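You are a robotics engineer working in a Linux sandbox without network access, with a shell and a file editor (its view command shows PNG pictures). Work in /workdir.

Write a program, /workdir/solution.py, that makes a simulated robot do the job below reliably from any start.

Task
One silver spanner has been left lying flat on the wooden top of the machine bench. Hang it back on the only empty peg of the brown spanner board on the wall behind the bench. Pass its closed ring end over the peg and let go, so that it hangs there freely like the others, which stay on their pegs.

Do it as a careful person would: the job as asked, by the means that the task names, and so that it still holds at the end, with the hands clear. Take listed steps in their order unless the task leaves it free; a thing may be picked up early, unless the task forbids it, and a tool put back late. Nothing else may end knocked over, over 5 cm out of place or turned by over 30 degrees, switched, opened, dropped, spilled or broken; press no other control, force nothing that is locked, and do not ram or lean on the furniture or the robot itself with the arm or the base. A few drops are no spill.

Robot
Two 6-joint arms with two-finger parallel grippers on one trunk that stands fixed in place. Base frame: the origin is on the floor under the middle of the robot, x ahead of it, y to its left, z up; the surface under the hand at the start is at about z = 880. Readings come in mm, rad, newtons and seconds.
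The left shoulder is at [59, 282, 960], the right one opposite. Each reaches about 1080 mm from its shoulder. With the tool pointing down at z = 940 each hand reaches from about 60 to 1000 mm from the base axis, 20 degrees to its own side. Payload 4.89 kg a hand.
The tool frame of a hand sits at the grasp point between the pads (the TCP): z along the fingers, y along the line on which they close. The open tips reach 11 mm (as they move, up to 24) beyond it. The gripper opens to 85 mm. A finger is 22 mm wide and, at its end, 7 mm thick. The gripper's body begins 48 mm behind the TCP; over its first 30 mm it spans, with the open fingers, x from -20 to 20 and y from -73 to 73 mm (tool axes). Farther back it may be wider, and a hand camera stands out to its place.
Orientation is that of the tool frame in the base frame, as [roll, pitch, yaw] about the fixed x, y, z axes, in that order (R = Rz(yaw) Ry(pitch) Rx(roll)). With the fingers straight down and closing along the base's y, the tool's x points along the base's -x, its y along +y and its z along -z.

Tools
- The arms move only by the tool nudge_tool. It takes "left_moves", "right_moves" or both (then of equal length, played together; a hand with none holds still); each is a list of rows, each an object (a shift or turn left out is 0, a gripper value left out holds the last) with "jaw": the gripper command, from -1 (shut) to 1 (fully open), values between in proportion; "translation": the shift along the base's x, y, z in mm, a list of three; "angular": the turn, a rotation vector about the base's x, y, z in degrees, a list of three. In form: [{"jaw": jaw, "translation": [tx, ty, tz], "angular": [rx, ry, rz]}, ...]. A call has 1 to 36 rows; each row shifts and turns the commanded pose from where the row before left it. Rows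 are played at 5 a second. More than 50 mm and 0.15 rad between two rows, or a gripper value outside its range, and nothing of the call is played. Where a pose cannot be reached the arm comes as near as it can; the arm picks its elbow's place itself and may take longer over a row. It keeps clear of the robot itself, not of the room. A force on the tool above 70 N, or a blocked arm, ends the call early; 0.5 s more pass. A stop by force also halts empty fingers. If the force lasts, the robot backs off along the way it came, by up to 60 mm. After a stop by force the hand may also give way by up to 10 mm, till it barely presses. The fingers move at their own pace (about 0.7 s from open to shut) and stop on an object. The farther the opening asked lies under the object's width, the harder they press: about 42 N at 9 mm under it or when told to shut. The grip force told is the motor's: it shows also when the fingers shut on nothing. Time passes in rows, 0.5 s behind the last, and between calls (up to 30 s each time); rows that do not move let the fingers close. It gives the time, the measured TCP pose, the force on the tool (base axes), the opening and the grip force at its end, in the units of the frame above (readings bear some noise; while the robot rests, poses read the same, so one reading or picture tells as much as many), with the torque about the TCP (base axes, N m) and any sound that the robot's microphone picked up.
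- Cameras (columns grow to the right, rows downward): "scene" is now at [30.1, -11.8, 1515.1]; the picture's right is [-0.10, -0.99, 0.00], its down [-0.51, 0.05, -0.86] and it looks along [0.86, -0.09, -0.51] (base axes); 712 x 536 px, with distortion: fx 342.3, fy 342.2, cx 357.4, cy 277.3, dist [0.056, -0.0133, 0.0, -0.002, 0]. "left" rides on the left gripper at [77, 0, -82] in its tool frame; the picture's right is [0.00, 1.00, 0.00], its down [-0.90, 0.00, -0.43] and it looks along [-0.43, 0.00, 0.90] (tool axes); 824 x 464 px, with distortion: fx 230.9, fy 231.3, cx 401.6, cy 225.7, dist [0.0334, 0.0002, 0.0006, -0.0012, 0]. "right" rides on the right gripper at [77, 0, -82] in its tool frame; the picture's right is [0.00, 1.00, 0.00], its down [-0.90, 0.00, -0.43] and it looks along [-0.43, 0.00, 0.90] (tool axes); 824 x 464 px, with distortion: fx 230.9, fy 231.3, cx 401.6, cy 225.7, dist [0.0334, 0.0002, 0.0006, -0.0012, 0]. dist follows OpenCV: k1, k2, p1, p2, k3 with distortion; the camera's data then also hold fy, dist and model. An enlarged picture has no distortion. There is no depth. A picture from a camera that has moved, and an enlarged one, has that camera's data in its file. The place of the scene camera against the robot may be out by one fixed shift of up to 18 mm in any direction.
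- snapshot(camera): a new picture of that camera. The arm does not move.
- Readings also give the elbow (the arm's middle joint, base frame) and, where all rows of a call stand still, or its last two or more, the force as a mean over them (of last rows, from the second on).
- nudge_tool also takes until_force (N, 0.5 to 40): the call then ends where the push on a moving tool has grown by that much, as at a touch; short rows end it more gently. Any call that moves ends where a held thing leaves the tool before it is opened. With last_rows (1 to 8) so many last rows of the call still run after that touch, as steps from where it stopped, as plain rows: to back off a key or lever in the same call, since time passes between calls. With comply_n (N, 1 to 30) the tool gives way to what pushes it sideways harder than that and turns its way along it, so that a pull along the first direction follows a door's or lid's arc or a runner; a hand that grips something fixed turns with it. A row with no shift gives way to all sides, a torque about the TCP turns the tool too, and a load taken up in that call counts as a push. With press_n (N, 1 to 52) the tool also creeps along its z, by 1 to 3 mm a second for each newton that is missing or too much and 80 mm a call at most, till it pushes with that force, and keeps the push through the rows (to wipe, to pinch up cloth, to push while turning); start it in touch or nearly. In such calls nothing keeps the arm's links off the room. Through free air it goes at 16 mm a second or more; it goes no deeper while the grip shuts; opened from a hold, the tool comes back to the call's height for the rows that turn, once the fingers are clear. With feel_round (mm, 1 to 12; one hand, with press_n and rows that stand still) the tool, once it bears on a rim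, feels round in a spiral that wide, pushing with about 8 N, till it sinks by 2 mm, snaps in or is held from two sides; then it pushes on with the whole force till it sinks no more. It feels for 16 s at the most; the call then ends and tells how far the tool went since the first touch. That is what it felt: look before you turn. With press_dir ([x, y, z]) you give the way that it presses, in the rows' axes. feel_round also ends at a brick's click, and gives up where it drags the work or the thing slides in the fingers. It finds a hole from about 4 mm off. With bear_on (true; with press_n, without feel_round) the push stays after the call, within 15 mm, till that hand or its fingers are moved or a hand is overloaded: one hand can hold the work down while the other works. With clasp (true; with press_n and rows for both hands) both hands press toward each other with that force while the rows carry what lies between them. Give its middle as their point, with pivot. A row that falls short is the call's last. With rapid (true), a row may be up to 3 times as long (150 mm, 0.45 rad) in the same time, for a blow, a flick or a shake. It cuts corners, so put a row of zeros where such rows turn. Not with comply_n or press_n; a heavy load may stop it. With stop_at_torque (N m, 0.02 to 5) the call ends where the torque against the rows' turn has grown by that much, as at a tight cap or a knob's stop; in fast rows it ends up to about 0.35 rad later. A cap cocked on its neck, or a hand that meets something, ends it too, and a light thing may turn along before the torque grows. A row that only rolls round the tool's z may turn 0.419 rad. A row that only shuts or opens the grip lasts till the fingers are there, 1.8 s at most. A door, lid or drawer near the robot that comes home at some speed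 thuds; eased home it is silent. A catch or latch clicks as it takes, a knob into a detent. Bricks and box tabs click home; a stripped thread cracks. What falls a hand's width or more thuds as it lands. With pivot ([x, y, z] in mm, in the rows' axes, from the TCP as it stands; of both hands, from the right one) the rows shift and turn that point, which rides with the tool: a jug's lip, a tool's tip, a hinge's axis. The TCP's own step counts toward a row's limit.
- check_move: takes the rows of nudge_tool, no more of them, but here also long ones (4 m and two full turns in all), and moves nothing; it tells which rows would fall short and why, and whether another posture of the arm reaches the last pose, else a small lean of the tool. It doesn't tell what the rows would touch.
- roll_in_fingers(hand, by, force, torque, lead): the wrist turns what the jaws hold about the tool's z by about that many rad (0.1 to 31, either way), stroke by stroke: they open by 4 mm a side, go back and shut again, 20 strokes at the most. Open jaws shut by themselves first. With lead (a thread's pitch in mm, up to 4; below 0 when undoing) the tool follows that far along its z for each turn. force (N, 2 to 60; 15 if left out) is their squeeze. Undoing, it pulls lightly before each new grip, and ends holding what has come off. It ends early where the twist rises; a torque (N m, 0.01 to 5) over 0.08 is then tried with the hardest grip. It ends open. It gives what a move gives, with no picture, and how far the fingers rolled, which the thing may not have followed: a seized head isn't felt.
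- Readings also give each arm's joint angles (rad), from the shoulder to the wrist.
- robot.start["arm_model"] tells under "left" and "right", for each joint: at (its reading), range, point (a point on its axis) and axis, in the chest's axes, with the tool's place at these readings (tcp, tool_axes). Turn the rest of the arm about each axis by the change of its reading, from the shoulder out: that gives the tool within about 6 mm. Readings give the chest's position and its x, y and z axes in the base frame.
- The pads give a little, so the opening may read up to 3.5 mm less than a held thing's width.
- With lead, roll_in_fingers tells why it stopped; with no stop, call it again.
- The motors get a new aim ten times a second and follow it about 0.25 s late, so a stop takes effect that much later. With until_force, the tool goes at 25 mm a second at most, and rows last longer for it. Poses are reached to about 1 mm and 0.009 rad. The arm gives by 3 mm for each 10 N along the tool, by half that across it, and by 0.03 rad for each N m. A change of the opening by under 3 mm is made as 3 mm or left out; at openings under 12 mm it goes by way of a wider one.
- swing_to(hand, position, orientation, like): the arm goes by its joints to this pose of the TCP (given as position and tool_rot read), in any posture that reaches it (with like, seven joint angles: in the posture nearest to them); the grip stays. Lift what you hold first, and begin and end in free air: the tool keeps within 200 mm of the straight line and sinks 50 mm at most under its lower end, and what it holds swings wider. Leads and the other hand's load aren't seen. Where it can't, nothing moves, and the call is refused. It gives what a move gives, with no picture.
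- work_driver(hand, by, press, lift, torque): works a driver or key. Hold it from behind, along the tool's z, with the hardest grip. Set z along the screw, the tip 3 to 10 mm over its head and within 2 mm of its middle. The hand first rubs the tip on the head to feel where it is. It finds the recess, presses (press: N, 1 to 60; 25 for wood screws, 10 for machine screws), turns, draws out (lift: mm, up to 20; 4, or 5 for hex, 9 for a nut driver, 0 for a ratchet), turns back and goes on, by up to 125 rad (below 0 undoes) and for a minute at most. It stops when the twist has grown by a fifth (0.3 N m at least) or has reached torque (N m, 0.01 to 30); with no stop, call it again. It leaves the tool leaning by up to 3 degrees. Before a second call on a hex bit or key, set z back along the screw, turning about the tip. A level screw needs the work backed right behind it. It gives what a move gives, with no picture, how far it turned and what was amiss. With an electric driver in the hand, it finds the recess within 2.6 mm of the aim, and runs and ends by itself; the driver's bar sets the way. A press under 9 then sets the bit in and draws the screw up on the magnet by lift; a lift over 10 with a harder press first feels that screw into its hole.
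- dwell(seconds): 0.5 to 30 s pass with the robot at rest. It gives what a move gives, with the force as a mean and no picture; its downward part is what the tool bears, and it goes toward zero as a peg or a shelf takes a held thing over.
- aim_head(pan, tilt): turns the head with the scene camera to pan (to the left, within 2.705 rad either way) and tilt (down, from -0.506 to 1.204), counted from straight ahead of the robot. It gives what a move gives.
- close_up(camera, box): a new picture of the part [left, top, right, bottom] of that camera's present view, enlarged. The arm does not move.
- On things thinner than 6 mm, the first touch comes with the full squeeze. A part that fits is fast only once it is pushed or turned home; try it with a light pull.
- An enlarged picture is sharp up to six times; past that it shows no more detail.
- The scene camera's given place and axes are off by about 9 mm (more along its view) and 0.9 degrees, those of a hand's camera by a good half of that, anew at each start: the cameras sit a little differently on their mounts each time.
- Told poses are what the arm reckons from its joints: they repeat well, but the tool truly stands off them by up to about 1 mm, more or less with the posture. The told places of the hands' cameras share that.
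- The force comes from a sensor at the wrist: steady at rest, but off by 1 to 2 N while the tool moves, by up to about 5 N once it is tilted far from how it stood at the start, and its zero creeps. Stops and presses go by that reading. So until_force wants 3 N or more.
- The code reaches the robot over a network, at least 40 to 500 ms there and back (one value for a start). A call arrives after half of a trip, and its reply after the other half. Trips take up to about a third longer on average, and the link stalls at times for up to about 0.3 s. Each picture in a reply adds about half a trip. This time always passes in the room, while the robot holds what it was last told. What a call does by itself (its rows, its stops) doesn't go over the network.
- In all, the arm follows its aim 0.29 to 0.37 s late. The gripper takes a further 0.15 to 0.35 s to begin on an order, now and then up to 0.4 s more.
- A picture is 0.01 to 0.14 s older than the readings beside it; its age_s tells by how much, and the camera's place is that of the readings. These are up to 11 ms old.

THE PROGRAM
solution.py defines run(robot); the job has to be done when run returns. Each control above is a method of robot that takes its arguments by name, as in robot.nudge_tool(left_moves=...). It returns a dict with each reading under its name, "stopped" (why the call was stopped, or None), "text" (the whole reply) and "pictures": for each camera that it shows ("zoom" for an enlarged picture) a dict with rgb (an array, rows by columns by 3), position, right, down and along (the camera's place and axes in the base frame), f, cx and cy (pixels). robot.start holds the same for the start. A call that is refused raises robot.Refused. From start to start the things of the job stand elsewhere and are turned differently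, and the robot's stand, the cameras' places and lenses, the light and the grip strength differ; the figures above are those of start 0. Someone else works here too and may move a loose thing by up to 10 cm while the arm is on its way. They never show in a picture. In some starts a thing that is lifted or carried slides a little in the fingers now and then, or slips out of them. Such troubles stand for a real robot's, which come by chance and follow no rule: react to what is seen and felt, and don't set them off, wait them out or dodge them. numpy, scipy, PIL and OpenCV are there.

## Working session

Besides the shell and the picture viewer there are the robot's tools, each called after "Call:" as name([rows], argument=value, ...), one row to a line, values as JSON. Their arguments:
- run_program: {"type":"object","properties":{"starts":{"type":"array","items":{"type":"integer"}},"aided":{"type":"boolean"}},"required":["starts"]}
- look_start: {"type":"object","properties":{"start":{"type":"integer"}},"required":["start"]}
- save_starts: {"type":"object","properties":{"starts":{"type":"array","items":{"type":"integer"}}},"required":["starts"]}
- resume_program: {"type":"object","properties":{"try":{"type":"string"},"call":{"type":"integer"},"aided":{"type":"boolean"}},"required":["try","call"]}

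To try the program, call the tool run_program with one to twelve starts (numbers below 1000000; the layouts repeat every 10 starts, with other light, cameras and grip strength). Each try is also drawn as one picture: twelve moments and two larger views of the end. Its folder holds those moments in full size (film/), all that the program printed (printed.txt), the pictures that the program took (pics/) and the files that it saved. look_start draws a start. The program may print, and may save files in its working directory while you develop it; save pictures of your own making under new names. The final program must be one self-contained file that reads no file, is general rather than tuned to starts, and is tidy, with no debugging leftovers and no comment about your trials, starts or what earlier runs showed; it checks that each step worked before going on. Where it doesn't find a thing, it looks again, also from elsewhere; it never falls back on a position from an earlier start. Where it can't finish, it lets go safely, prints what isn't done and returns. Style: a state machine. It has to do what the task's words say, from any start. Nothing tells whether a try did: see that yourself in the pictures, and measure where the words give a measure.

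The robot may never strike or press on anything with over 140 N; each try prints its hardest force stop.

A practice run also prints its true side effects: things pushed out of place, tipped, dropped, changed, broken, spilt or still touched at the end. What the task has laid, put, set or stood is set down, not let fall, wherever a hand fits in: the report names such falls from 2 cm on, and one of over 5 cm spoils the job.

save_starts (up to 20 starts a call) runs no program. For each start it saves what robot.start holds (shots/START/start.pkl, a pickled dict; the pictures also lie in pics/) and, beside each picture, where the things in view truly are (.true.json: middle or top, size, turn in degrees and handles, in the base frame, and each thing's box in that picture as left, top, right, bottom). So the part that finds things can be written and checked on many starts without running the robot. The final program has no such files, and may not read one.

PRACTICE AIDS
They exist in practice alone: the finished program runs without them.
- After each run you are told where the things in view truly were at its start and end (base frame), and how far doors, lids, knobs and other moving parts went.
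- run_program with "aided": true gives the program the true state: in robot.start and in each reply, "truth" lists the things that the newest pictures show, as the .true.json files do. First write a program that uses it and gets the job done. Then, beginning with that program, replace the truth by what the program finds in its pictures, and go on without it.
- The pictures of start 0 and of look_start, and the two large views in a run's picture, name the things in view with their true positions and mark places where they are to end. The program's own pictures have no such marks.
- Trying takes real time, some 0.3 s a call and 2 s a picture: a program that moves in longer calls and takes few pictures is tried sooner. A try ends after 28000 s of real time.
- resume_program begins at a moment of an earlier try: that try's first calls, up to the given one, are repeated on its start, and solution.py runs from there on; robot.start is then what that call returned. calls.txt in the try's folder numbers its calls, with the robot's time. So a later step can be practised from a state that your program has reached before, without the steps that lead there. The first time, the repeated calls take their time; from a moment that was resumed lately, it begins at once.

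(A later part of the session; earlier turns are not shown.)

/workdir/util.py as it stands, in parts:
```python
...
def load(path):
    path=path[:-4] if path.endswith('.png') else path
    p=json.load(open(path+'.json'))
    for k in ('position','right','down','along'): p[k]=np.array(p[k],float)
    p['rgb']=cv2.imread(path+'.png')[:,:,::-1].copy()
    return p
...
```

```bash
cd /workdir && sed -n 930,1400p main.py; cat tmp/dev.py
```

```text
        tools = pose(tips) @ turns @ pose(-FINGERTIP * UP)
        room = np.minimum(room_for_hand(arm, shifted(spanner @ tools, support), opening, clutter), min(gaps))
        worth = 4 * np.log(np.maximum(room, 0.1)) + 0.05 * sum(gaps) - dislike
        options += [(worth[i], i, tools[i], opening) for i in np.flatnonzero(in_reach & (room > 0.8))]

    best, best_worth, judged = None, -np.inf, set()
    for worth, i, tool, opening in sorted(options, key=lambda option: -option[0]):
        if worth <= best_worth:
            break
        if i in judged:
            continue
        judged.add(i)
        if can_come_down(arm, spanner @ tool, opening):
            held = np.linalg.inv(tool)
            hangs = ring_in_sight(arm, held) and plan_hanging(arm, peg_tip, held) is not None
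            rocks = rocking_range(arm, spanner @ tool, clutter) if flat and tilt[i] == 0 else None
            worth -= 4 * (not hangs) + 2 * (flat and rocks is None)
            if worth > best_worth:
                best, best_worth = Grasp(held, opening, hangs, rocks), worth
    return best


def plan_drag(arm, spanner, clutter, failures):
    """Where the shut fingertips can bear on the shank and draw it into the open, flat; or None."""
    axis = place(spanner, SPANNER_AXIS)
    shifts = pose(turn=np.outer(np.arange(0, 360, 30), UP))[:, :3, 0] * DRAG_LENGTH
    ends = np.maximum(axis, (-np.inf, -np.inf, BENCH_TOP + 8)) + shifts[:, None]
    on_bench = place(np.linalg.inv(arm.bench), ends)
    open_room = np.minimum.reduce([machine_distance(on_bench), clutter.distance(ends), on_bench[..., 0] - BENCH_FRONT])
    sideways = np.linalg.norm(np.cross(shifts, spanner[:3, 0]), axis=1)
    gain = np.minimum(open_room, 80).mean(axis=1) + np.minimum(open_room.min(axis=1), 20) + 0.4 * sideways

    along, spin, lean, tilt = grid(np.arange(30, 140, 18), np.arange(0, 360, 30), (0, -20, 20, -40, 40), (0, -25, 25)).T
    turns = pose_from_axes(np.zeros(3), spanner[:3, 0], -UP) @ pose(turn=np.outer(spin, UP))
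    turns = turns @ pose(turn=np.column_stack([lean, tilt, 0 * spin]))
    lowest = np.column_stack([-10.5 * np.sign(tilt), 7 * np.sign(lean), 0 * spin + FINGERTIP])
    top = np.hypot(SHANK_HALF_WIDTH * spanner[2, 1], 2.5 * spanner[2, 2])
    tools = pose(place(spanner, np.outer(-along, (1, 0, 0))) + top * UP) @ turns @ pose(-lowest)
    dislike = (0.15 * abs(along - 83) + 0.4 * abs(lean) + 0.5 * abs(tilt) + 25 * failed_before(tools, failures)
               + 0.1 * tools[:, 2, 3])
    in_reach, options = arm.kinematics.solve(tools)[1], []
    for shift, worth in zip(shifts, gain):
        room = np.min([room_for_hand(arm, shifted(tools, share * shift), 0, clutter) for share in (0, 0.5, 1)], axis=0)
        options += [(worth - dislike[i] + 3 * min(room[i], 5), Drag(tools[i], shift))
                    for i in np.flatnonzero(in_reach & (room > 1.5))]
    for _, drag in sorted(options, key=lambda option: -option[0])[:150]:
        if can_come_down(arm, drag.tool, 0) and can_come_down(arm, shifted(drag.tool, drag.shift), 0):
            return drag
    return None


# ------------------------------------------------------------------ the job

class Job:
    """The state machine: each state does one step, checks it, and returns the state that follows."""

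    MOST_VISITS = 14

    def __init__(self, robot):
        self.robot = robot
        self.arm = None
        self.sides = []                             # the arms that have not been tried yet
        self.bench = None
        self.wood_warmth = None
        self.peg = None                             # index of the empty peg
        self.peg_tip = None
        self.last_seen = None                       # where the spanner was last known to be
        self.spots = []                             # the places that this round of the search has yet to look at
        self.search_rounds = 0
        self.spanner = None                         # pose of the lying spanner
        self.plan = None                            # the grasp or drag that is under way
        self.failures = []                          # tool poses at which a grasp or drag did not work out
        self.shank_depth = None                     # where along the fingers the held shank sits
        self.hanging = None                         # tool pose with the ring on the peg
        self.way_out = UP                           # the direction in which the hand gets clear
        self.resume = self.survey                   # where to go on after a setback with an empty hand
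        self.hung = False

    def run(self):
        state, visits = self.survey, collections.Counter()
        while state is not None:
            visits[state] += 1
            if visits[state] > self.MOST_VISITS:
                state = self.finish
            try:
                state = state()
            except (Setback, self.robot.Refused) as trouble:
                print(f"{state.__name__}: {trouble}")
                state = None if state == self.finish else self.recover
        print("Done: the spanner hangs on its peg." if self.hung else "Not done: the spanner is not on its peg.")

    def on_bench(self, *point):
        return place(self.bench, point)

    @property
    def peg_axis(self):
        return self.bench[:3, :3] @ PEG_AXIS

    # --- getting to know the place

    def head_views(self):
        """Views of the head's camera all round; then again, with the hands drawn out of its sight."""
        yield View(self.robot.start["pictures"]["scene"])
        for hands_aside in (False, True):
            if hands_aside:
                self.robot.nudge_tool(left_moves=[{"translation": [-12, 7, 0]}] * 10,
                                      right_moves=[{"translation": [-12, -7, 0]}] * 10)
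            for pan in (0.0, -0.6, 0.6, -1.1, 1.1):
                self.robot.aim_head(pan=pan, tilt=0.2)
                yield View(self.robot.snapshot(camera="scene")["pictures"]["scene"])

    def survey(self):
        """Find the board with the head's camera."""
        for view in self.head_views():
            rough = find_board(view)
            if rough is not None:
                box = view.box_round(place(rough, board_outline(90, 5)))
                enlarged = View(self.robot.close_up(camera="scene", box=box)["pictures"]["zoom"])
                self.bench = fit_board(enlarged, rough, (12, 12, 12, 0.7, 0.7, 2), (8, 3, 1.2))[0]
                self.sides = ["right", "left"] if self.on_bench(*SEARCH_SPOTS[1])[1] < 0 else ["left", "right"]
                return self.choose_arm
        print("survey: the spanner board is nowhere to be seen")
        return self.finish

    def choose_arm(self):
        """Take the next arm that has not been tried."""
        if not self.sides:
            print("choose_arm: neither arm reaches the peg")
            return self.finish
        if self.arm is not None:
            self.arm.travel(self.arm.kinematics.rest)
        self.arm = Arm(self.robot, self.sides.pop(0), self.bench)
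        return self.calibrate

    def calibrate(self):
        """Learn how the hand's camera sits; against another background if the fingers do not show well."""
        self.resume = self.calibrate
        if self.arm.calibrate():
            return self.read_board
        for spot in place(self.bench, SEARCH_SPOTS[:3]):
            if self.arm.look(spot + 420 * UP, spot) and self.arm.calibrate():
                return self.read_board
        raise Setback("the hand's camera does not show the fingers")

    def board_views(self):
        """Views of the whole board by the hand's camera, from one place after another."""
        middle = self.on_bench(0, 0, 1400)
        for x, y, z in ((-480, -290, 1400), (-430, -330, 1440), (-560, -250, 1470), (-480, 200, 1450)):
            if self.arm.look(self.on_bench(x, y, z), middle, [UP, -UP]):
                yield self.arm.close_up(place(self.bench, board_outline(55, 5).reshape(-1, 3)))

    def read_board(self):
        """Measure where the board is, and see which of its pegs is empty."""
        self.resume = self.read_board
        for view in self.board_views():
            bench, contrast = fit_board(view, self.bench, (20, 20, 5, 0.2, 0.2, 2), (20, 8, 3, 1.2))
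            evidence = hung_evidence(view, bench)
            if np.sort(contrast)[1] > 0.5 and (evidence < HUNG).sum() == 1:
                break
        else:
            raise Setback("no single empty peg is to be seen")
        self.bench = self.arm.bench = bench
        self.arm.margin = 25.0
        self.peg = int(np.nanargmin(evidence))
        self.peg_tip = place(bench, PEG_ROOTS[self.peg] + PEG_LENGTH * PEG_AXIS)
        warmth, seen = view.sample(view.warmth(), place(bench, board_outline(-15, 30)))
        self.wood_warmth = np.median(warmth[seen])
        if plan_hanging(self.arm, self.peg_tip, pose((95, 0, FINGERTIP - HALF_THICK))) is None:
            return self.choose_arm
        return self.start_search

    # --- finding the spanner

    def views_round(self, middle, reach, bearings, stances):
        """Enlarged views of what lies within reach of a point; from each bearing, in the first stance that can be had."""
        region, views = middle + grid((-reach, reach), (-reach, reach), (0,)), []
        for outward in (self.bench @ pose(turn=np.outer(bearings, UP)))[:, :3, 0]:
            if any(self.arm.look(middle + aside * outward + height * UP, middle) for aside, height in stances):
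                views.append(self.arm.close_up(region))
        return views

    def start_search(self):
        """List the places to look at, beginning where the spanner was last."""
        self.resume = self.start_search
        self.spots = list(place(self.bench, SEARCH_SPOTS))
        if self.last_seen is not None:
            x, y, _ = place(np.linalg.inv(self.bench), self.last_seen)
            self.spots.append(self.on_bench(min(x, -120), y, BENCH_TOP))
            self.spots.sort(key=lambda spot: np.linalg.norm((spot - self.last_seen)[:2]))
        self.arm.set_opening(FULL_OPENING)
        return self.search

    def search(self):
        """Look at one place after another till the spanner shows; each round from other sides."""
        self.resume = self.search
        while self.spots:
            spot = self.spots.pop(0)
            bearings = np.array([60, 180, 300]) + 40 * self.search_rounds
            views = self.views_round(spot, 190, bearings, ((110, 370), (60, 400), (110, 480), (20, 440), (-200, 400)))
            self.spanner = detect_spanner(views, spot) if len(views) > 1 else None
            if self.spanner is not None:
                return self.inspect
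        self.search_rounds += 1
        print("search: the spanner is not to be seen")
        return self.start_search if self.search_rounds < 3 else self.finish

    def inspect(self):
        """View the spanner and what stands round it from several sides, and choose how to take it."""
        middle = place(self.spanner, SPANNER_MIDDLE)
        views = self.views_round(middle, 115, (180, 270, 0, 90), ((140, 240), (140, 290), (80, 280), (120, 360), (50, 400)))
        views += self.views_round(middle, 115, (0,), ((0, 240), (0, 290), (0, 340)))
        if len(views) < 2:
            raise Setback("the camera cannot get round the spanner")
        rolls = self.spanner @ pose(turn=np.outer(np.arange(0, 180, 10), (1, 0, 0)))
        spanner = SPANNER.fit(views, SPANNER.best(views, rolls, 1.5), (3, 3, 3, 6, 2, 1.5), SPANNER_MIDDLE)
        if not is_spanner(SPANNER.clarity(views, spanner)):
            raise Setback("a closer look shows no spanner there")
        self.spanner, self.last_seen, self.resume = face_up(spanner), middle, self.start_search

        nearby = FIXTURES.fit(views, self.bench, (4, 4, 0, 0, 0, 0), np.zeros(3))
        self.arm.bench = nearby if max(FIXTURES.clarity(views, nearby).values()) > 0.25 else self.bench
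        clutter = Clutter(views, self.spanner, self.wood_warmth)
        if abs(self.spanner[2, 1]) < np.sin(np.radians(20)):
            self.plan = plan_grasp(self.arm, self.spanner, clutter, self.peg_tip, self.failures)
            if self.plan is not None:
                return self.reach_down
        self.plan = plan_drag(self.arm, self.spanner, clutter, self.failures)
        if self.plan is None:
            raise Setback("there is no room for the fingers at the spanner")
        return self.drag

    # --- picking it up

    def come_down(self, held, opening):
        """Lower the hand to just above its place at the spanner, looking again on the way; returns that place."""
        arm, tool = self.arm, self.spanner @ np.linalg.inv(held)
        self.way_out = UP
        arm.set_opening(opening)
        if not arm.travel_to_any(shifted(tool, HOVER * UP)[None], room=3):
            self.failures.append(tool)
            raise Setback("the hand cannot get over the spanner")
        for height in (HOVER, 45.0):
            self.lower(tool, height, 5.0)
            view = arm.close_up(place(self.spanner, grid((25, -180), (-25, 25), (0,))))
            spanner = SPANNER.fit([view], self.spanner, (1.5, 1.5, 0.5, 0, 0, 1), SPANNER_MIDDLE)
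            parts = SPANNER.clarity([view], spanner)
            moved = np.linalg.norm(place(spanner, SPANNER_AXIS) - place(self.spanner, SPANNER_AXIS), axis=1).max()
            if min(parts["shank"], max(parts["ring"], parts["jaw"])) < 0.15 or moved > 5:
                raise Setback("the spanner is no longer where it was seen")
            self.spanner, tool = spanner, spanner @ np.linalg.inv(held)
        arm.settle_at(shifted(tool, 40 * UP), until_force=6)
        self.lower(tool, 8.0, 3.0)
        return tool

    def lower(self, tool, height, step):
        if self.arm.straight(shifted(tool, height * UP), step, until_force=5):
            self.failures.append(tool)
            raise Setback("the hand met something on its way down")

    def reach_down(self):
        """Lower the fingers on either side of the shank till they touch what it lies on."""
        tool = self.come_down(self.plan.held, self.plan.opening)
        self.arm.straight(shifted(tool, -3 * UP), 1.0, until_force=4)
        if self.arm.tool[2, 3] > tool[2, 3] + 2.5:
            self.failures.append(tool)
            raise Setback("the fingers came down on something")
        return self.take

    def take(self):
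        """Shut the fingers on the shank."""
        arm = self.arm
        arm.set_opening(0)
        if abs(arm.opening - 2 * SHANK_HALF_WIDTH) > 3.5:
            arm.set_opening(self.plan.opening)
            self.failures.append(arm.tool)
            raise Setback("the fingers did not close on the shank")
        arm.held = np.linalg.inv(arm.tool) @ self.spanner
        arm.held[1, 3] = 0
        self.shank_depth = FINGERTIP - HALF_THICK
        return self.lift if self.plan.rocks is None else self.seat

    def seat(self):
        """Rock the hand, so that the spanner's ends bear on the bench in turn and work it deeper into the fingers."""
        arm, grasp = self.arm, self.arm.tool
        turning_points = [0, *self.plan.rocks * ROCKS, -11, 0]
        angles = np.concatenate([np.linspace(a, b, 100) for a, b in zip(turning_points, turning_points[1:])])
        arm.straight(rocked(grasp, [0])[0], 4.0)
        arm.follow(rocked(grasp, angles), 10.0)
        self.shank_depth -= 9
        arm.held[2, 3] = self.shank_depth
        return self.lift

    def lift(self):
        """Raise the spanner clear of the things on the bench."""
        if self.arm.straight(shifted(self.arm.tool, HOVER * UP), 5.0, until_force=12):
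            raise Setback("the spanner caught on something")
        return self.carry if self.plan.hangs else self.lay_down

    def drag(self):
        """Draw a spanner that is on edge or hemmed in a little way, so that it comes to lie flat and free."""
        arm = self.arm
        tool = self.come_down(np.linalg.inv(self.plan.tool) @ self.spanner, 0)
        self.failures.append(tool)
        if not arm.straight(shifted(tool, -6 * UP), 1.0, until_force=3):
            raise Setback("the fingers did not meet the spanner")
        arm.play([{"translation": (self.plan.shift / 16).tolist()}] * 16, press_n=5, press_dir=[0, 0, -1])
        arm.withdraw(UP)
        return self.start_search

    def lay_down(self):
        """Set the spanner down in an open place, to take it up again in a better grip."""
        arm = self.arm
        self.way_out = UP
        for spot in sorted(place(self.bench, OPEN_SPOTS), key=lambda spot: np.linalg.norm(spot - arm.tool[:3, 3])):
            lying = pose(spot + HALF_THICK * UP, np.outer((0, 180, -25, 25, 155, 205), UP))
            lying = lying @ pose_from_axes(np.zeros(3), -self.bench[:3, 0], -UP) @ pose(-SPANNER_MIDDLE)
            tools = [tool for tool in lying @ np.linalg.inv(arm.held) if can_come_down(arm, tool, 30)]
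            if tools and arm.travel_to_any(shifted(tools[0], HOVER * UP)[None], room=3):
                touched = (arm.straight(shifted(tools[0], 25 * UP), 5.0, until_force=5)
                           or arm.straight(shifted(tools[0], -5 * UP), 1.5, until_force=4))
                if touched and arm.tool[2, 3] < tools[0][2, 3] + 15:
                    self.last_seen, self.resume = spot, self.start_search
                    arm.set_opening(30, rows=3)
                    arm.withdraw(UP)
                    return self.start_search
                arm.withdraw(UP)
        raise Setback("there is no free place to set the spanner down")

    # --- hanging it up

    def measure_held(self, view):
        """See how the spanner sits in the fingers; returns how far its ring has moved in them (inf if unseen)."""
        arm = self.arm
        tool = view.pose @ np.linalg.inv(arm.camera)
        along, tilt = grid(np.arange(20, 145, 1.5), np.arange(-40, 41, 2.5)).T
        ways = pose(self.shank_depth * UP, np.outer(tilt, (0, 1, 0))) @ pose(np.outer(along, (1, 0, 0)))
        spanner = SPANNER.fit([view], SPANNER.best([view], tool @ ways, 0.8), (1.5, 1, 1.5, 1, 1, 0.7), np.zeros(3))
        if SPANNER.clarity([view], spanner)["ring"] < 0.3:
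            return np.inf
        before, arm.held = arm.held, np.linalg.inv(tool) @ spanner
        return np.linalg.norm(arm.held[:3, 3] - before[:3, 3])

    def ring_view(self, margin, *others):
        """An enlarged view of the held ring with a margin, and of other points."""
        ring = place(self.arm.tool @ self.arm.held, grid((margin, -margin - 25), (-margin, margin), (0,)))
        return self.arm.close_up(np.vstack([ring, *others]))

    def before_peg(self, distance):
        """The tool pose with the ring on the peg's line, this far short of its tip."""
        ring = place(self.hanging, self.arm.held[:3, 3])
        return shifted(self.hanging, self.peg_tip + distance * self.peg_axis - ring)

    def carry(self):
        """Bring the spanner upright before the empty peg, if its grip allows that."""
        arm = self.arm
        self.resume, arm.bench = self.start_search, self.bench
        if np.isinf(self.measure_held(self.ring_view(45))) or not ring_in_sight(arm, arm.held):
            return self.lay_down
        self.hanging = plan_hanging(arm, self.peg_tip, arm.held)
        if self.hanging is None or not arm.travel_to_any(self.before_peg(60)[None], room=12):
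            return self.lay_down
        self.way_out = self.peg_axis
        return self.aim

    def aim(self):
        """Fix the peg's tip by looking past the ring on either side."""
        arm, across, origins, directions = self.arm, self.bench[:3, 1], [], []
        for side in (-1, 1):
            tool = self.before_peg(55)
            eye, ring = place(tool, arm.camera[:3, 3]), place(tool, arm.held[:3, 3])
            beyond = eye + unit(ring - eye) * np.linalg.norm(self.peg_tip - eye)
            arm.straight(shifted(tool, across * ((self.peg_tip - beyond) @ across + 34 * side)))
            view = self.ring_view(20, self.peg_tip + grid(*[(-14, 14)] * 3))
            origins.append(view.origin)
            directions.append(find_peg_tip(view, self.peg_tip, 10))
        tip, miss = meet(origins, directions)
        if miss > 1.5 or np.linalg.norm(tip - self.peg_tip) > 18:
            raise Setback("the two views of the peg do not agree")
        self.peg_tip = tip
        if self.measure_held(view) > 3:
            raise Setback("the spanner has moved in the fingers")
        arm.straight(self.before_peg(30))
        return self.thread

    def thread(self):
        """Pass the ring over the peg and lower it until the peg bears it."""
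        arm = self.arm
        arm.settle_at(self.before_peg(13), until_force=5)
        if self.measure_held(self.ring_view(20)) > 3:
            raise Setback("the spanner has moved in the fingers")
        arm.settle_at(self.before_peg(13), until_force=5)
        self.resume = self.verify
        if arm.straight(self.before_peg(-HANG_DEPTH), 2.0, until_force=4):
            raise Setback("the ring met the peg")
        if not arm.straight(shifted(arm.tool, -11 * UP), 0.6, until_force=3):
            raise Setback("the peg does not bear the ring")
        return self.release

    def release(self):
        """Let go slowly, so that the spanner comes to hang without swinging, and draw back."""
        self.last_seen = self.peg_tip
        self.arm.set_opening(58, rows=11)
        self.arm.withdraw(self.peg_axis)
        return self.verify

    def verify(self):
        """See that a spanner now hangs on the peg that was empty."""
        for view in itertools.islice(self.board_views(), 2):
            if hung_evidence(view, self.bench)[self.peg] > 2 * HUNG:
                self.hung = True
                return self.finish
        print("verify: the peg is still empty")
        return self.start_search

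    # --- setbacks, and the end

    def recover(self):
        """Draw the hand out of tight places, and go on by what it holds."""
        arm = self.arm
        if arm is None:
            return self.resume
        arm.read(self.robot.dwell(seconds=1))
        if arm.held is not None and arm.opening < NOTHING_HELD:
            self.last_seen, arm.held = place(arm.tool @ arm.held, SPANNER_MIDDLE), None
        arm.withdraw(self.way_out)
        return self.resume if arm.held is None else self.carry

    def finish(self):
        """Set down what the hand may still hold, and bring the arm back to rest."""
        if self.arm is not None:
            self.recover()
            if self.arm.held is not None:
                self.lay_down()
            self.arm.travel(self.arm.kinematics.rest)
        return None


def run(robot):
    Job(robot).run()


# ======================= development only
import time as _time, functools as _ft
np.set_printoptions(suppress=True, linewidth=200, precision=2)
def _log(cls, name, show):
    f = getattr(cls, name) if cls else globals()[name]
    @_ft.wraps(f)
    def g(*a, **k):
        t = _time.process_time()
        r = f(*a, **k)
        m = show(r, *a)
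        if m is not None: print("   ", name, m, "(%.1fs)" % (_time.process_time() - t))
        return r
    setattr(cls, name, g) if cls else globals().__setitem__(name, g)
def _deg(p): return np.degrees(difference(np.eye(4), p)[1]).round(1)
def _sp(s): return None if s is None else f"{place(s, SPANNER_MIDDLE).round(1)} x{s[:3,0].round(2)} roll {np.degrees(np.arcsin(s[2,1])):.0f}"
def _state(name):
    f = getattr(Job, name)
    @_ft.wraps(f)
    def g(self):
        print(name.upper(), end=" ")
        return f(self)
    setattr(Job, name, g)
for _n in "start_search inspect reach_down take seat lift drag lay_down carry aim thread release verify recover finish".split(): _state(_n)
_log(Arm, "calibrate", lambda r, a: f"{r} {a.mount[:3,3].round(1)} {_deg(a.mount)}")
_log(Job, "read_board", lambda r, j: f"{j.bench[:2,3].round(1)} {_deg(j.bench)[2]} peg {j.peg}")
_log(None, "detect_spanner", lambda r, v, s: f"{len(v)} {s.round()} -> {_sp(r)} " + ("" if r is None else str(np.array(list(SPANNER.clarity(v, r).values())))))
_log(None, "face_up", lambda r, s: _sp(s))
_log(None, "plan_grasp", lambda r, a, *x: f"bench {a.bench[:2,3].round(1)} " + ("None" if r is None else f"{r.held[:3,3].round(1)} {_deg(r.held)} {r.opening:.1f} {r.hangs} {r.rocks and [int(v) for v in r.rocks]}"))
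_log(None, "plan_drag", lambda r, *x: "None" if r is None else f"{r.tool[:3,3].round()} z{r.tool[:3,2].round(2)} x{r.tool[:3,0].round(2)} {r.shift.round()}")
_log(Job, "come_down", lambda r, j, *x: _sp(j.spanner))
_log(Job, "measure_held", lambda r, j, v: f"{r:.1f} {j.arm.held[:3,3].round(1)} {_deg(j.arm.held)} {np.array(list(SPANNER.clarity([v], v.pose @ np.linalg.inv(j.arm.camera) @ j.arm.held).values()))[:2]}")
_log(None, "meet", lambda r, *x: f"{r[0].round(1)} {r[1]:.2f}")
_log(Job, "recover", lambda r, j: None if j.hung else f"tool {j.arm.tool[:3,3].round()} w {j.arm.opening} last {None if j.last_seen is None else j.last_seen.round()}")
```

```bash
cd /workdir && cp main.py tmp/main_v2b.py && ls runs | tail -12 && ls runs/016_start9 && python3 - <<'E'
import json,pickle,glob
d=json.load(open(glob.glob('shots/0/pics/*scene*.true.json')[0])) if glob.glob('shots/0/pics/*scene*.true.json') else None
print(glob.glob('shots/0/*'),glob.glob('shots/0/pics/*'))
print(json.dumps(d)[:3500])
s=pickle.load(open('shots/0/start.pkl','rb'))
print(s['arm_model']['right']['range'])
E
cat util.py | head -60
```

```text
011_start8
012_start15
012_start2
012_start3
012_start4
012_start9
013_start2
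013_start9
014_start2
015_start1
016_start2
016_start9
calls.txt
film
film.png
pics
printed.txt
solution.py
['shots/0/start.pkl', 'shots/0/pics'] ['shots/0/pics/000_scene.png', 'shots/0/pics/000_left.json', 'shots/0/pics/000_left.png', 'shots/0/pics/000_scene.json', 'shots/0/pics/000_scene.true.json', 'shots/0/pics/000_right.true.json', 'shots/0/pics/000_right.png', 'shots/0/pics/000_left.true.json', 'shots/0/pics/000_right.json']
{"time_s": 0.0, "things": [{"name": "spanner", "centre": [331.0, -11.0, 883.0], "size": [28.0, 192.0, 7.0], "yaw": 33.0, "tilt": 0, "foot_top_z": [879.0, 887.0], "box": [277, 479, 378, 556]}, {"name": "seventh spanner peg", "top": [963.0, -65.0, 1547.0], "size": [6.0, 50.0], "yaw": -90.0}, {"name": "arbor press ram", "centre": [490.0, 130.0, 1175.0], "moves": "slides", "axis": [0.0, 0.0, -1.0], "now": 0.0, "shut_open": [0.0, 78.0], "box": [209, 249, 259, 392]}, {"name": "ultrasonic bath lid", "centre": [538.0, -350.0, 1078.0], "handles": [[452.0, -350.0, 1121.0]], "moves": "turns", "axis": [0.0, 1.0, 0.0], "pivot": [643.0, -350.0, 1082.0], "now": -0.0, "shut_open": [0.0, 100.0], "box": [411, 306, 602, 383]}, {"name": "arbor press lever", "centre": [612.0, 62.0, 1342.0], "handles": [[644.0, 62.0, 1412.0]], "moves": "turns", "axis": [0.0, -1.0, 0.0], "pivot": [535.0, 62.0, 1170.0], "now": 0.0, "shut_open": [0.0, 124.0], "box": [265, 107, 290, 319]}, {"name": "ultrasonic start button", "centre": [432.0, -360.0, 935.0], "handles": [[424.0, -360.0, 935.0]], "moves": "slides", "axis": [1.0, 0.0, 0.0], "now": -0.0, "shut_open": [0.0, 5.0], "box": [502, 427, 517, 440]}, {"name": "ultrasonic timer dial", "centre": [429.0, -295.0, 920.0], "handles": [[423.0, -295.0, 920.0]], "moves": "turns", "axis": [1.0, 0.0, 0.0], "pivot": [440.0, -295.0, 920.0], "now":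 0.0, "shut_open": [0.0, 60.0], "box": [467, 432, 483, 452]}, {"name": "ultrasonic bath switch", "centre": [424.0, -230.0, 919.0], "handles": [[417.0, -230.0, 916.0]], "moves": "turns", "axis": [0.0, 1.0, 0.0], "pivot": [437.0, -230.0, 925.0], "now": -25.0, "shut_open": [-25.0, 25.0], "box": [439, 439, 449, 455]}, {"name": "drill quill", "centre": [510.0, 630.0, 1253.0], "moves": "slides", "axis": [0.0, 0.0, -1.0], "now": -0.0, "shut_open": [0.0, 70.0]}, {"name": "cream case bearing", "centre": [598.0, -70.0, 958.0], "moves": "slides", "axis": [0.0, 0.0, -1.0], "now": 0.0, "shut_open": [0.0, 10.0], "box": [346, 361, 362, 377]}, {"name": "drilled mounting plate", "centre": [480.0, 430.0, 886.0], "size": [100.0, 46.0, 12.0], "yaw": 78.0, "tilt": 0, "foot_top_z": [880.0, 892.0], "box": [60, 441, 132, 476]}, {"name": "crankcase half", "centre": [598.0, -70.0, 917.0], "size": [110.0, 110.0, 74.0], "yaw": 90.0, "tilt": 0, "foot_top_z": [880.0, 954.0], "box": [330, 363, 378, 412]}, {"name": "greasy bearing", "centre": [350.0, -450.0, 885.0], "size": [39.0, 39.0, 10.0], "yaw": 90.0, "tilt": 0, "foot_top_z": [880.0, 890.0], "box": [561, 477, 589, 504]}, {"name": "shop rag", "centre": [728.0, 392.0, 881.0], "corners": [[628.0, 295.0, 881.0], [827.0, 288.0, 881.0], [833.0, 486.0, 881.0], [634.0, 492.0, 881.0]], "top_z": 881.0, "own_corners": [[827.0, 288.0, 881.0], [833.0, 486.0, 881.0], [634.0, 492.0, 881.0], [628.0, 295.0, 881.0]], "lies_open": 1.0, "box": [108, 338, 212, 399]}]}
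[[-2.96706, 2.96706], [-1.65806, 1.95477], [0.0, 0.0], [0.03491, 2.86234], [-1.15192, 4.76475], [-2.96706, 2.96706], [-3.05433, 3.05433]]
import numpy as np, cv2, json
def load(path):
    path=path[:-4] if path.endswith('.png') else path
    p=json.load(open(path+'.json'))
    for k in ('position','right','down','along'): p[k]=np.array(p[k],float)
    p['rgb']=cv2.imread(path+'.png')[:,:,::-1].copy()
    return p
def project(p,X):
    d=np.asarray(X,float)-p['position']; z=d@p['along']
    x=d@p['right']/z; y=d@p['down']/z
    if p.get('dist') is not None:
        k1,k2,p1,p2,k3=p['dist']; r2=x*x+y*y; g=1+k1*r2+k2*r2*r2+k3*r2**3
        x,y=x*g+2*p1*x*y+p2*(r2+2*x*x), y*g+p1*(r2+2*y*y)+2*p2*x*y
    return np.stack([p['cx']+p['f']*x,p['cy']+p.get('fy',p['f'])*y],-1)
def ray(p,u,v):
    x=(u-p['cx'])/p['f']; y=(v-p['cy'])/p.get('fy',p['f'])
    if p.get('dist') is not None:
        x,y=cv2.undistortPoints(np.array([[[x,y]]],float),np.eye(3),np.array(p['dist'],float))[0,0]
    d=p['along']+x*p['right']+y*p['down']; return d/np.linalg.norm(d)
def tri(obs):
    A=np.zeros((3,3)); b=np.zeros(3)
    for p,u,v in obs:
        d=ray(p,u,v); M=np.eye(3)-np.outer(d,d); A+=M; b+=M@p['position']
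    return np.linalg.solve(A,b)
def onplane(p,u,v,n,c):
    d=ray(p,u,v); n=np.array(n,float); return p['position']+d*(c-n@p['position'])/(n@d)
def rectify(p,o,ex,ey,w,h,res):
    I,J=np.meshgrid(np.arange(w),np.arange(h))
    X=np.array(o,float)+I[...,None]*res*np.array(ex,float)+J[...,None]*res*np.array(ey,float)
    uv=project(p,X).astype(np.float32)
    return cv2.remap(p['rgb'],uv[...,0],uv[...,1],cv2.INTER_LINEAR)
def save(f,im): cv2.imwrite(f,np.ascontiguousarray(im[:,:,::-1]))
```

```bash
cd /workdir && grep -v "^    *\(calibrate\|read_board\)" runs/012_start2/printed.txt | cut -c1-170 | grep -n "lift:\|carry:\|aim:\|thread:\|recover\|lay_down\|reach_down:\|take:\|drag" | cut -c1-200 | head -60
```

```text
6:carry: the spanner has slipped in the fingers
7:RECOVER     recover tool [ 579. -158. 1256.] w 0.0 last [ 600. -169. 1235.] (0.0s)
12:TAKE take: the spanner has slipped in the fingers
13:RECOVER     recover tool [ 558. -140. 1026.] w 0.0 last [ 557. -136.  915.] (0.0s)
18:TAKE take: the fingers did not close on the shank
19:RECOVER     recover tool [ 557. -140. 1025.] w 24.8 last [ 556. -136.  883.] (0.0s)
24:TAKE take: the spanner has slipped in the fingers
25:RECOVER     recover tool [ 642. -154. 1020.] w 0.0 last [ 640. -150.  920.] (0.0s)
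30:TAKE take: the spanner has slipped in the fingers
31:RECOVER     recover tool [ 640. -156. 1022.] w 0.0 last [ 638. -151.  920.] (0.0s)
37:carry: the spanner has slipped in the fingers
38:RECOVER     recover tool [ 763. -104. 1166.] w 0.0 last [ 772.  -97. 1150.] (0.0s)
44:carry: the spanner has slipped in the fingers
45:RECOVER     recover tool [ 848. -103. 1362.] w 0.0 last [ 865.  -97. 1353.] (0.0s)
49:    plan_drag [ 920. -102.  911.] z[ 0.3   0.17 -0.94] x[-0.49  0.87  0.  ] [-39. -23.   0.] (1.8s)
54:REACH_DOWN reach_down: the hand cannot get over the spanner
55:RECOVER     recover tool [ 828.  -91. 1027.] w 24.4 last [ 886. -119.  883.] (0.0s)
60:reach_down: the fingers came down on something
61:RECOVER     recover tool [ 866.  -86. 1016.] w 24.4 last [ 886. -120.  884.] (0.0s)
66:TAKE take: the spanner has slipped in the fingers
67:RECOVER     recover tool [ 884. -121. 1017.] w 0.0 last [ 885. -120.  984.] (0.0s)
71:REACH_DOWN reach_down: the spanner is no longer where it was seen
72:RECOVER     recover tool [ 887. -106. 1033.] w 24.8 last [ 892. -113.  882.] (0.0s)
77:TAKE take: the spanner has slipped in the fingers
78:RECOVER     recover tool [ 888. -105. 1032.] w 0.0 last [ 892. -113. 1006.] (0.0s)
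83:TAKE LAY_DOWN lay_down: there is no free place to set the spanner down
84:RECOVER     recover tool [ 897.  -98. 1032.] w 13.2 last [ 903. -108.  883.] (0.0s)
86:LAY_DOWN lay_down: there is no free place to set the spanner down
87:RECOVER     recover tool [ 897.  -98. 1032.] w 13.2 last [ 903. -108.  883.] (0.0s)
89:LAY_DOWN lay_down: there is no free place to set the spanner down
90:FINISH RECOVER     recover tool [ 897.  -98. 1032.] w 13.2 last [ 903. -108.  883.] (0.0s)
```

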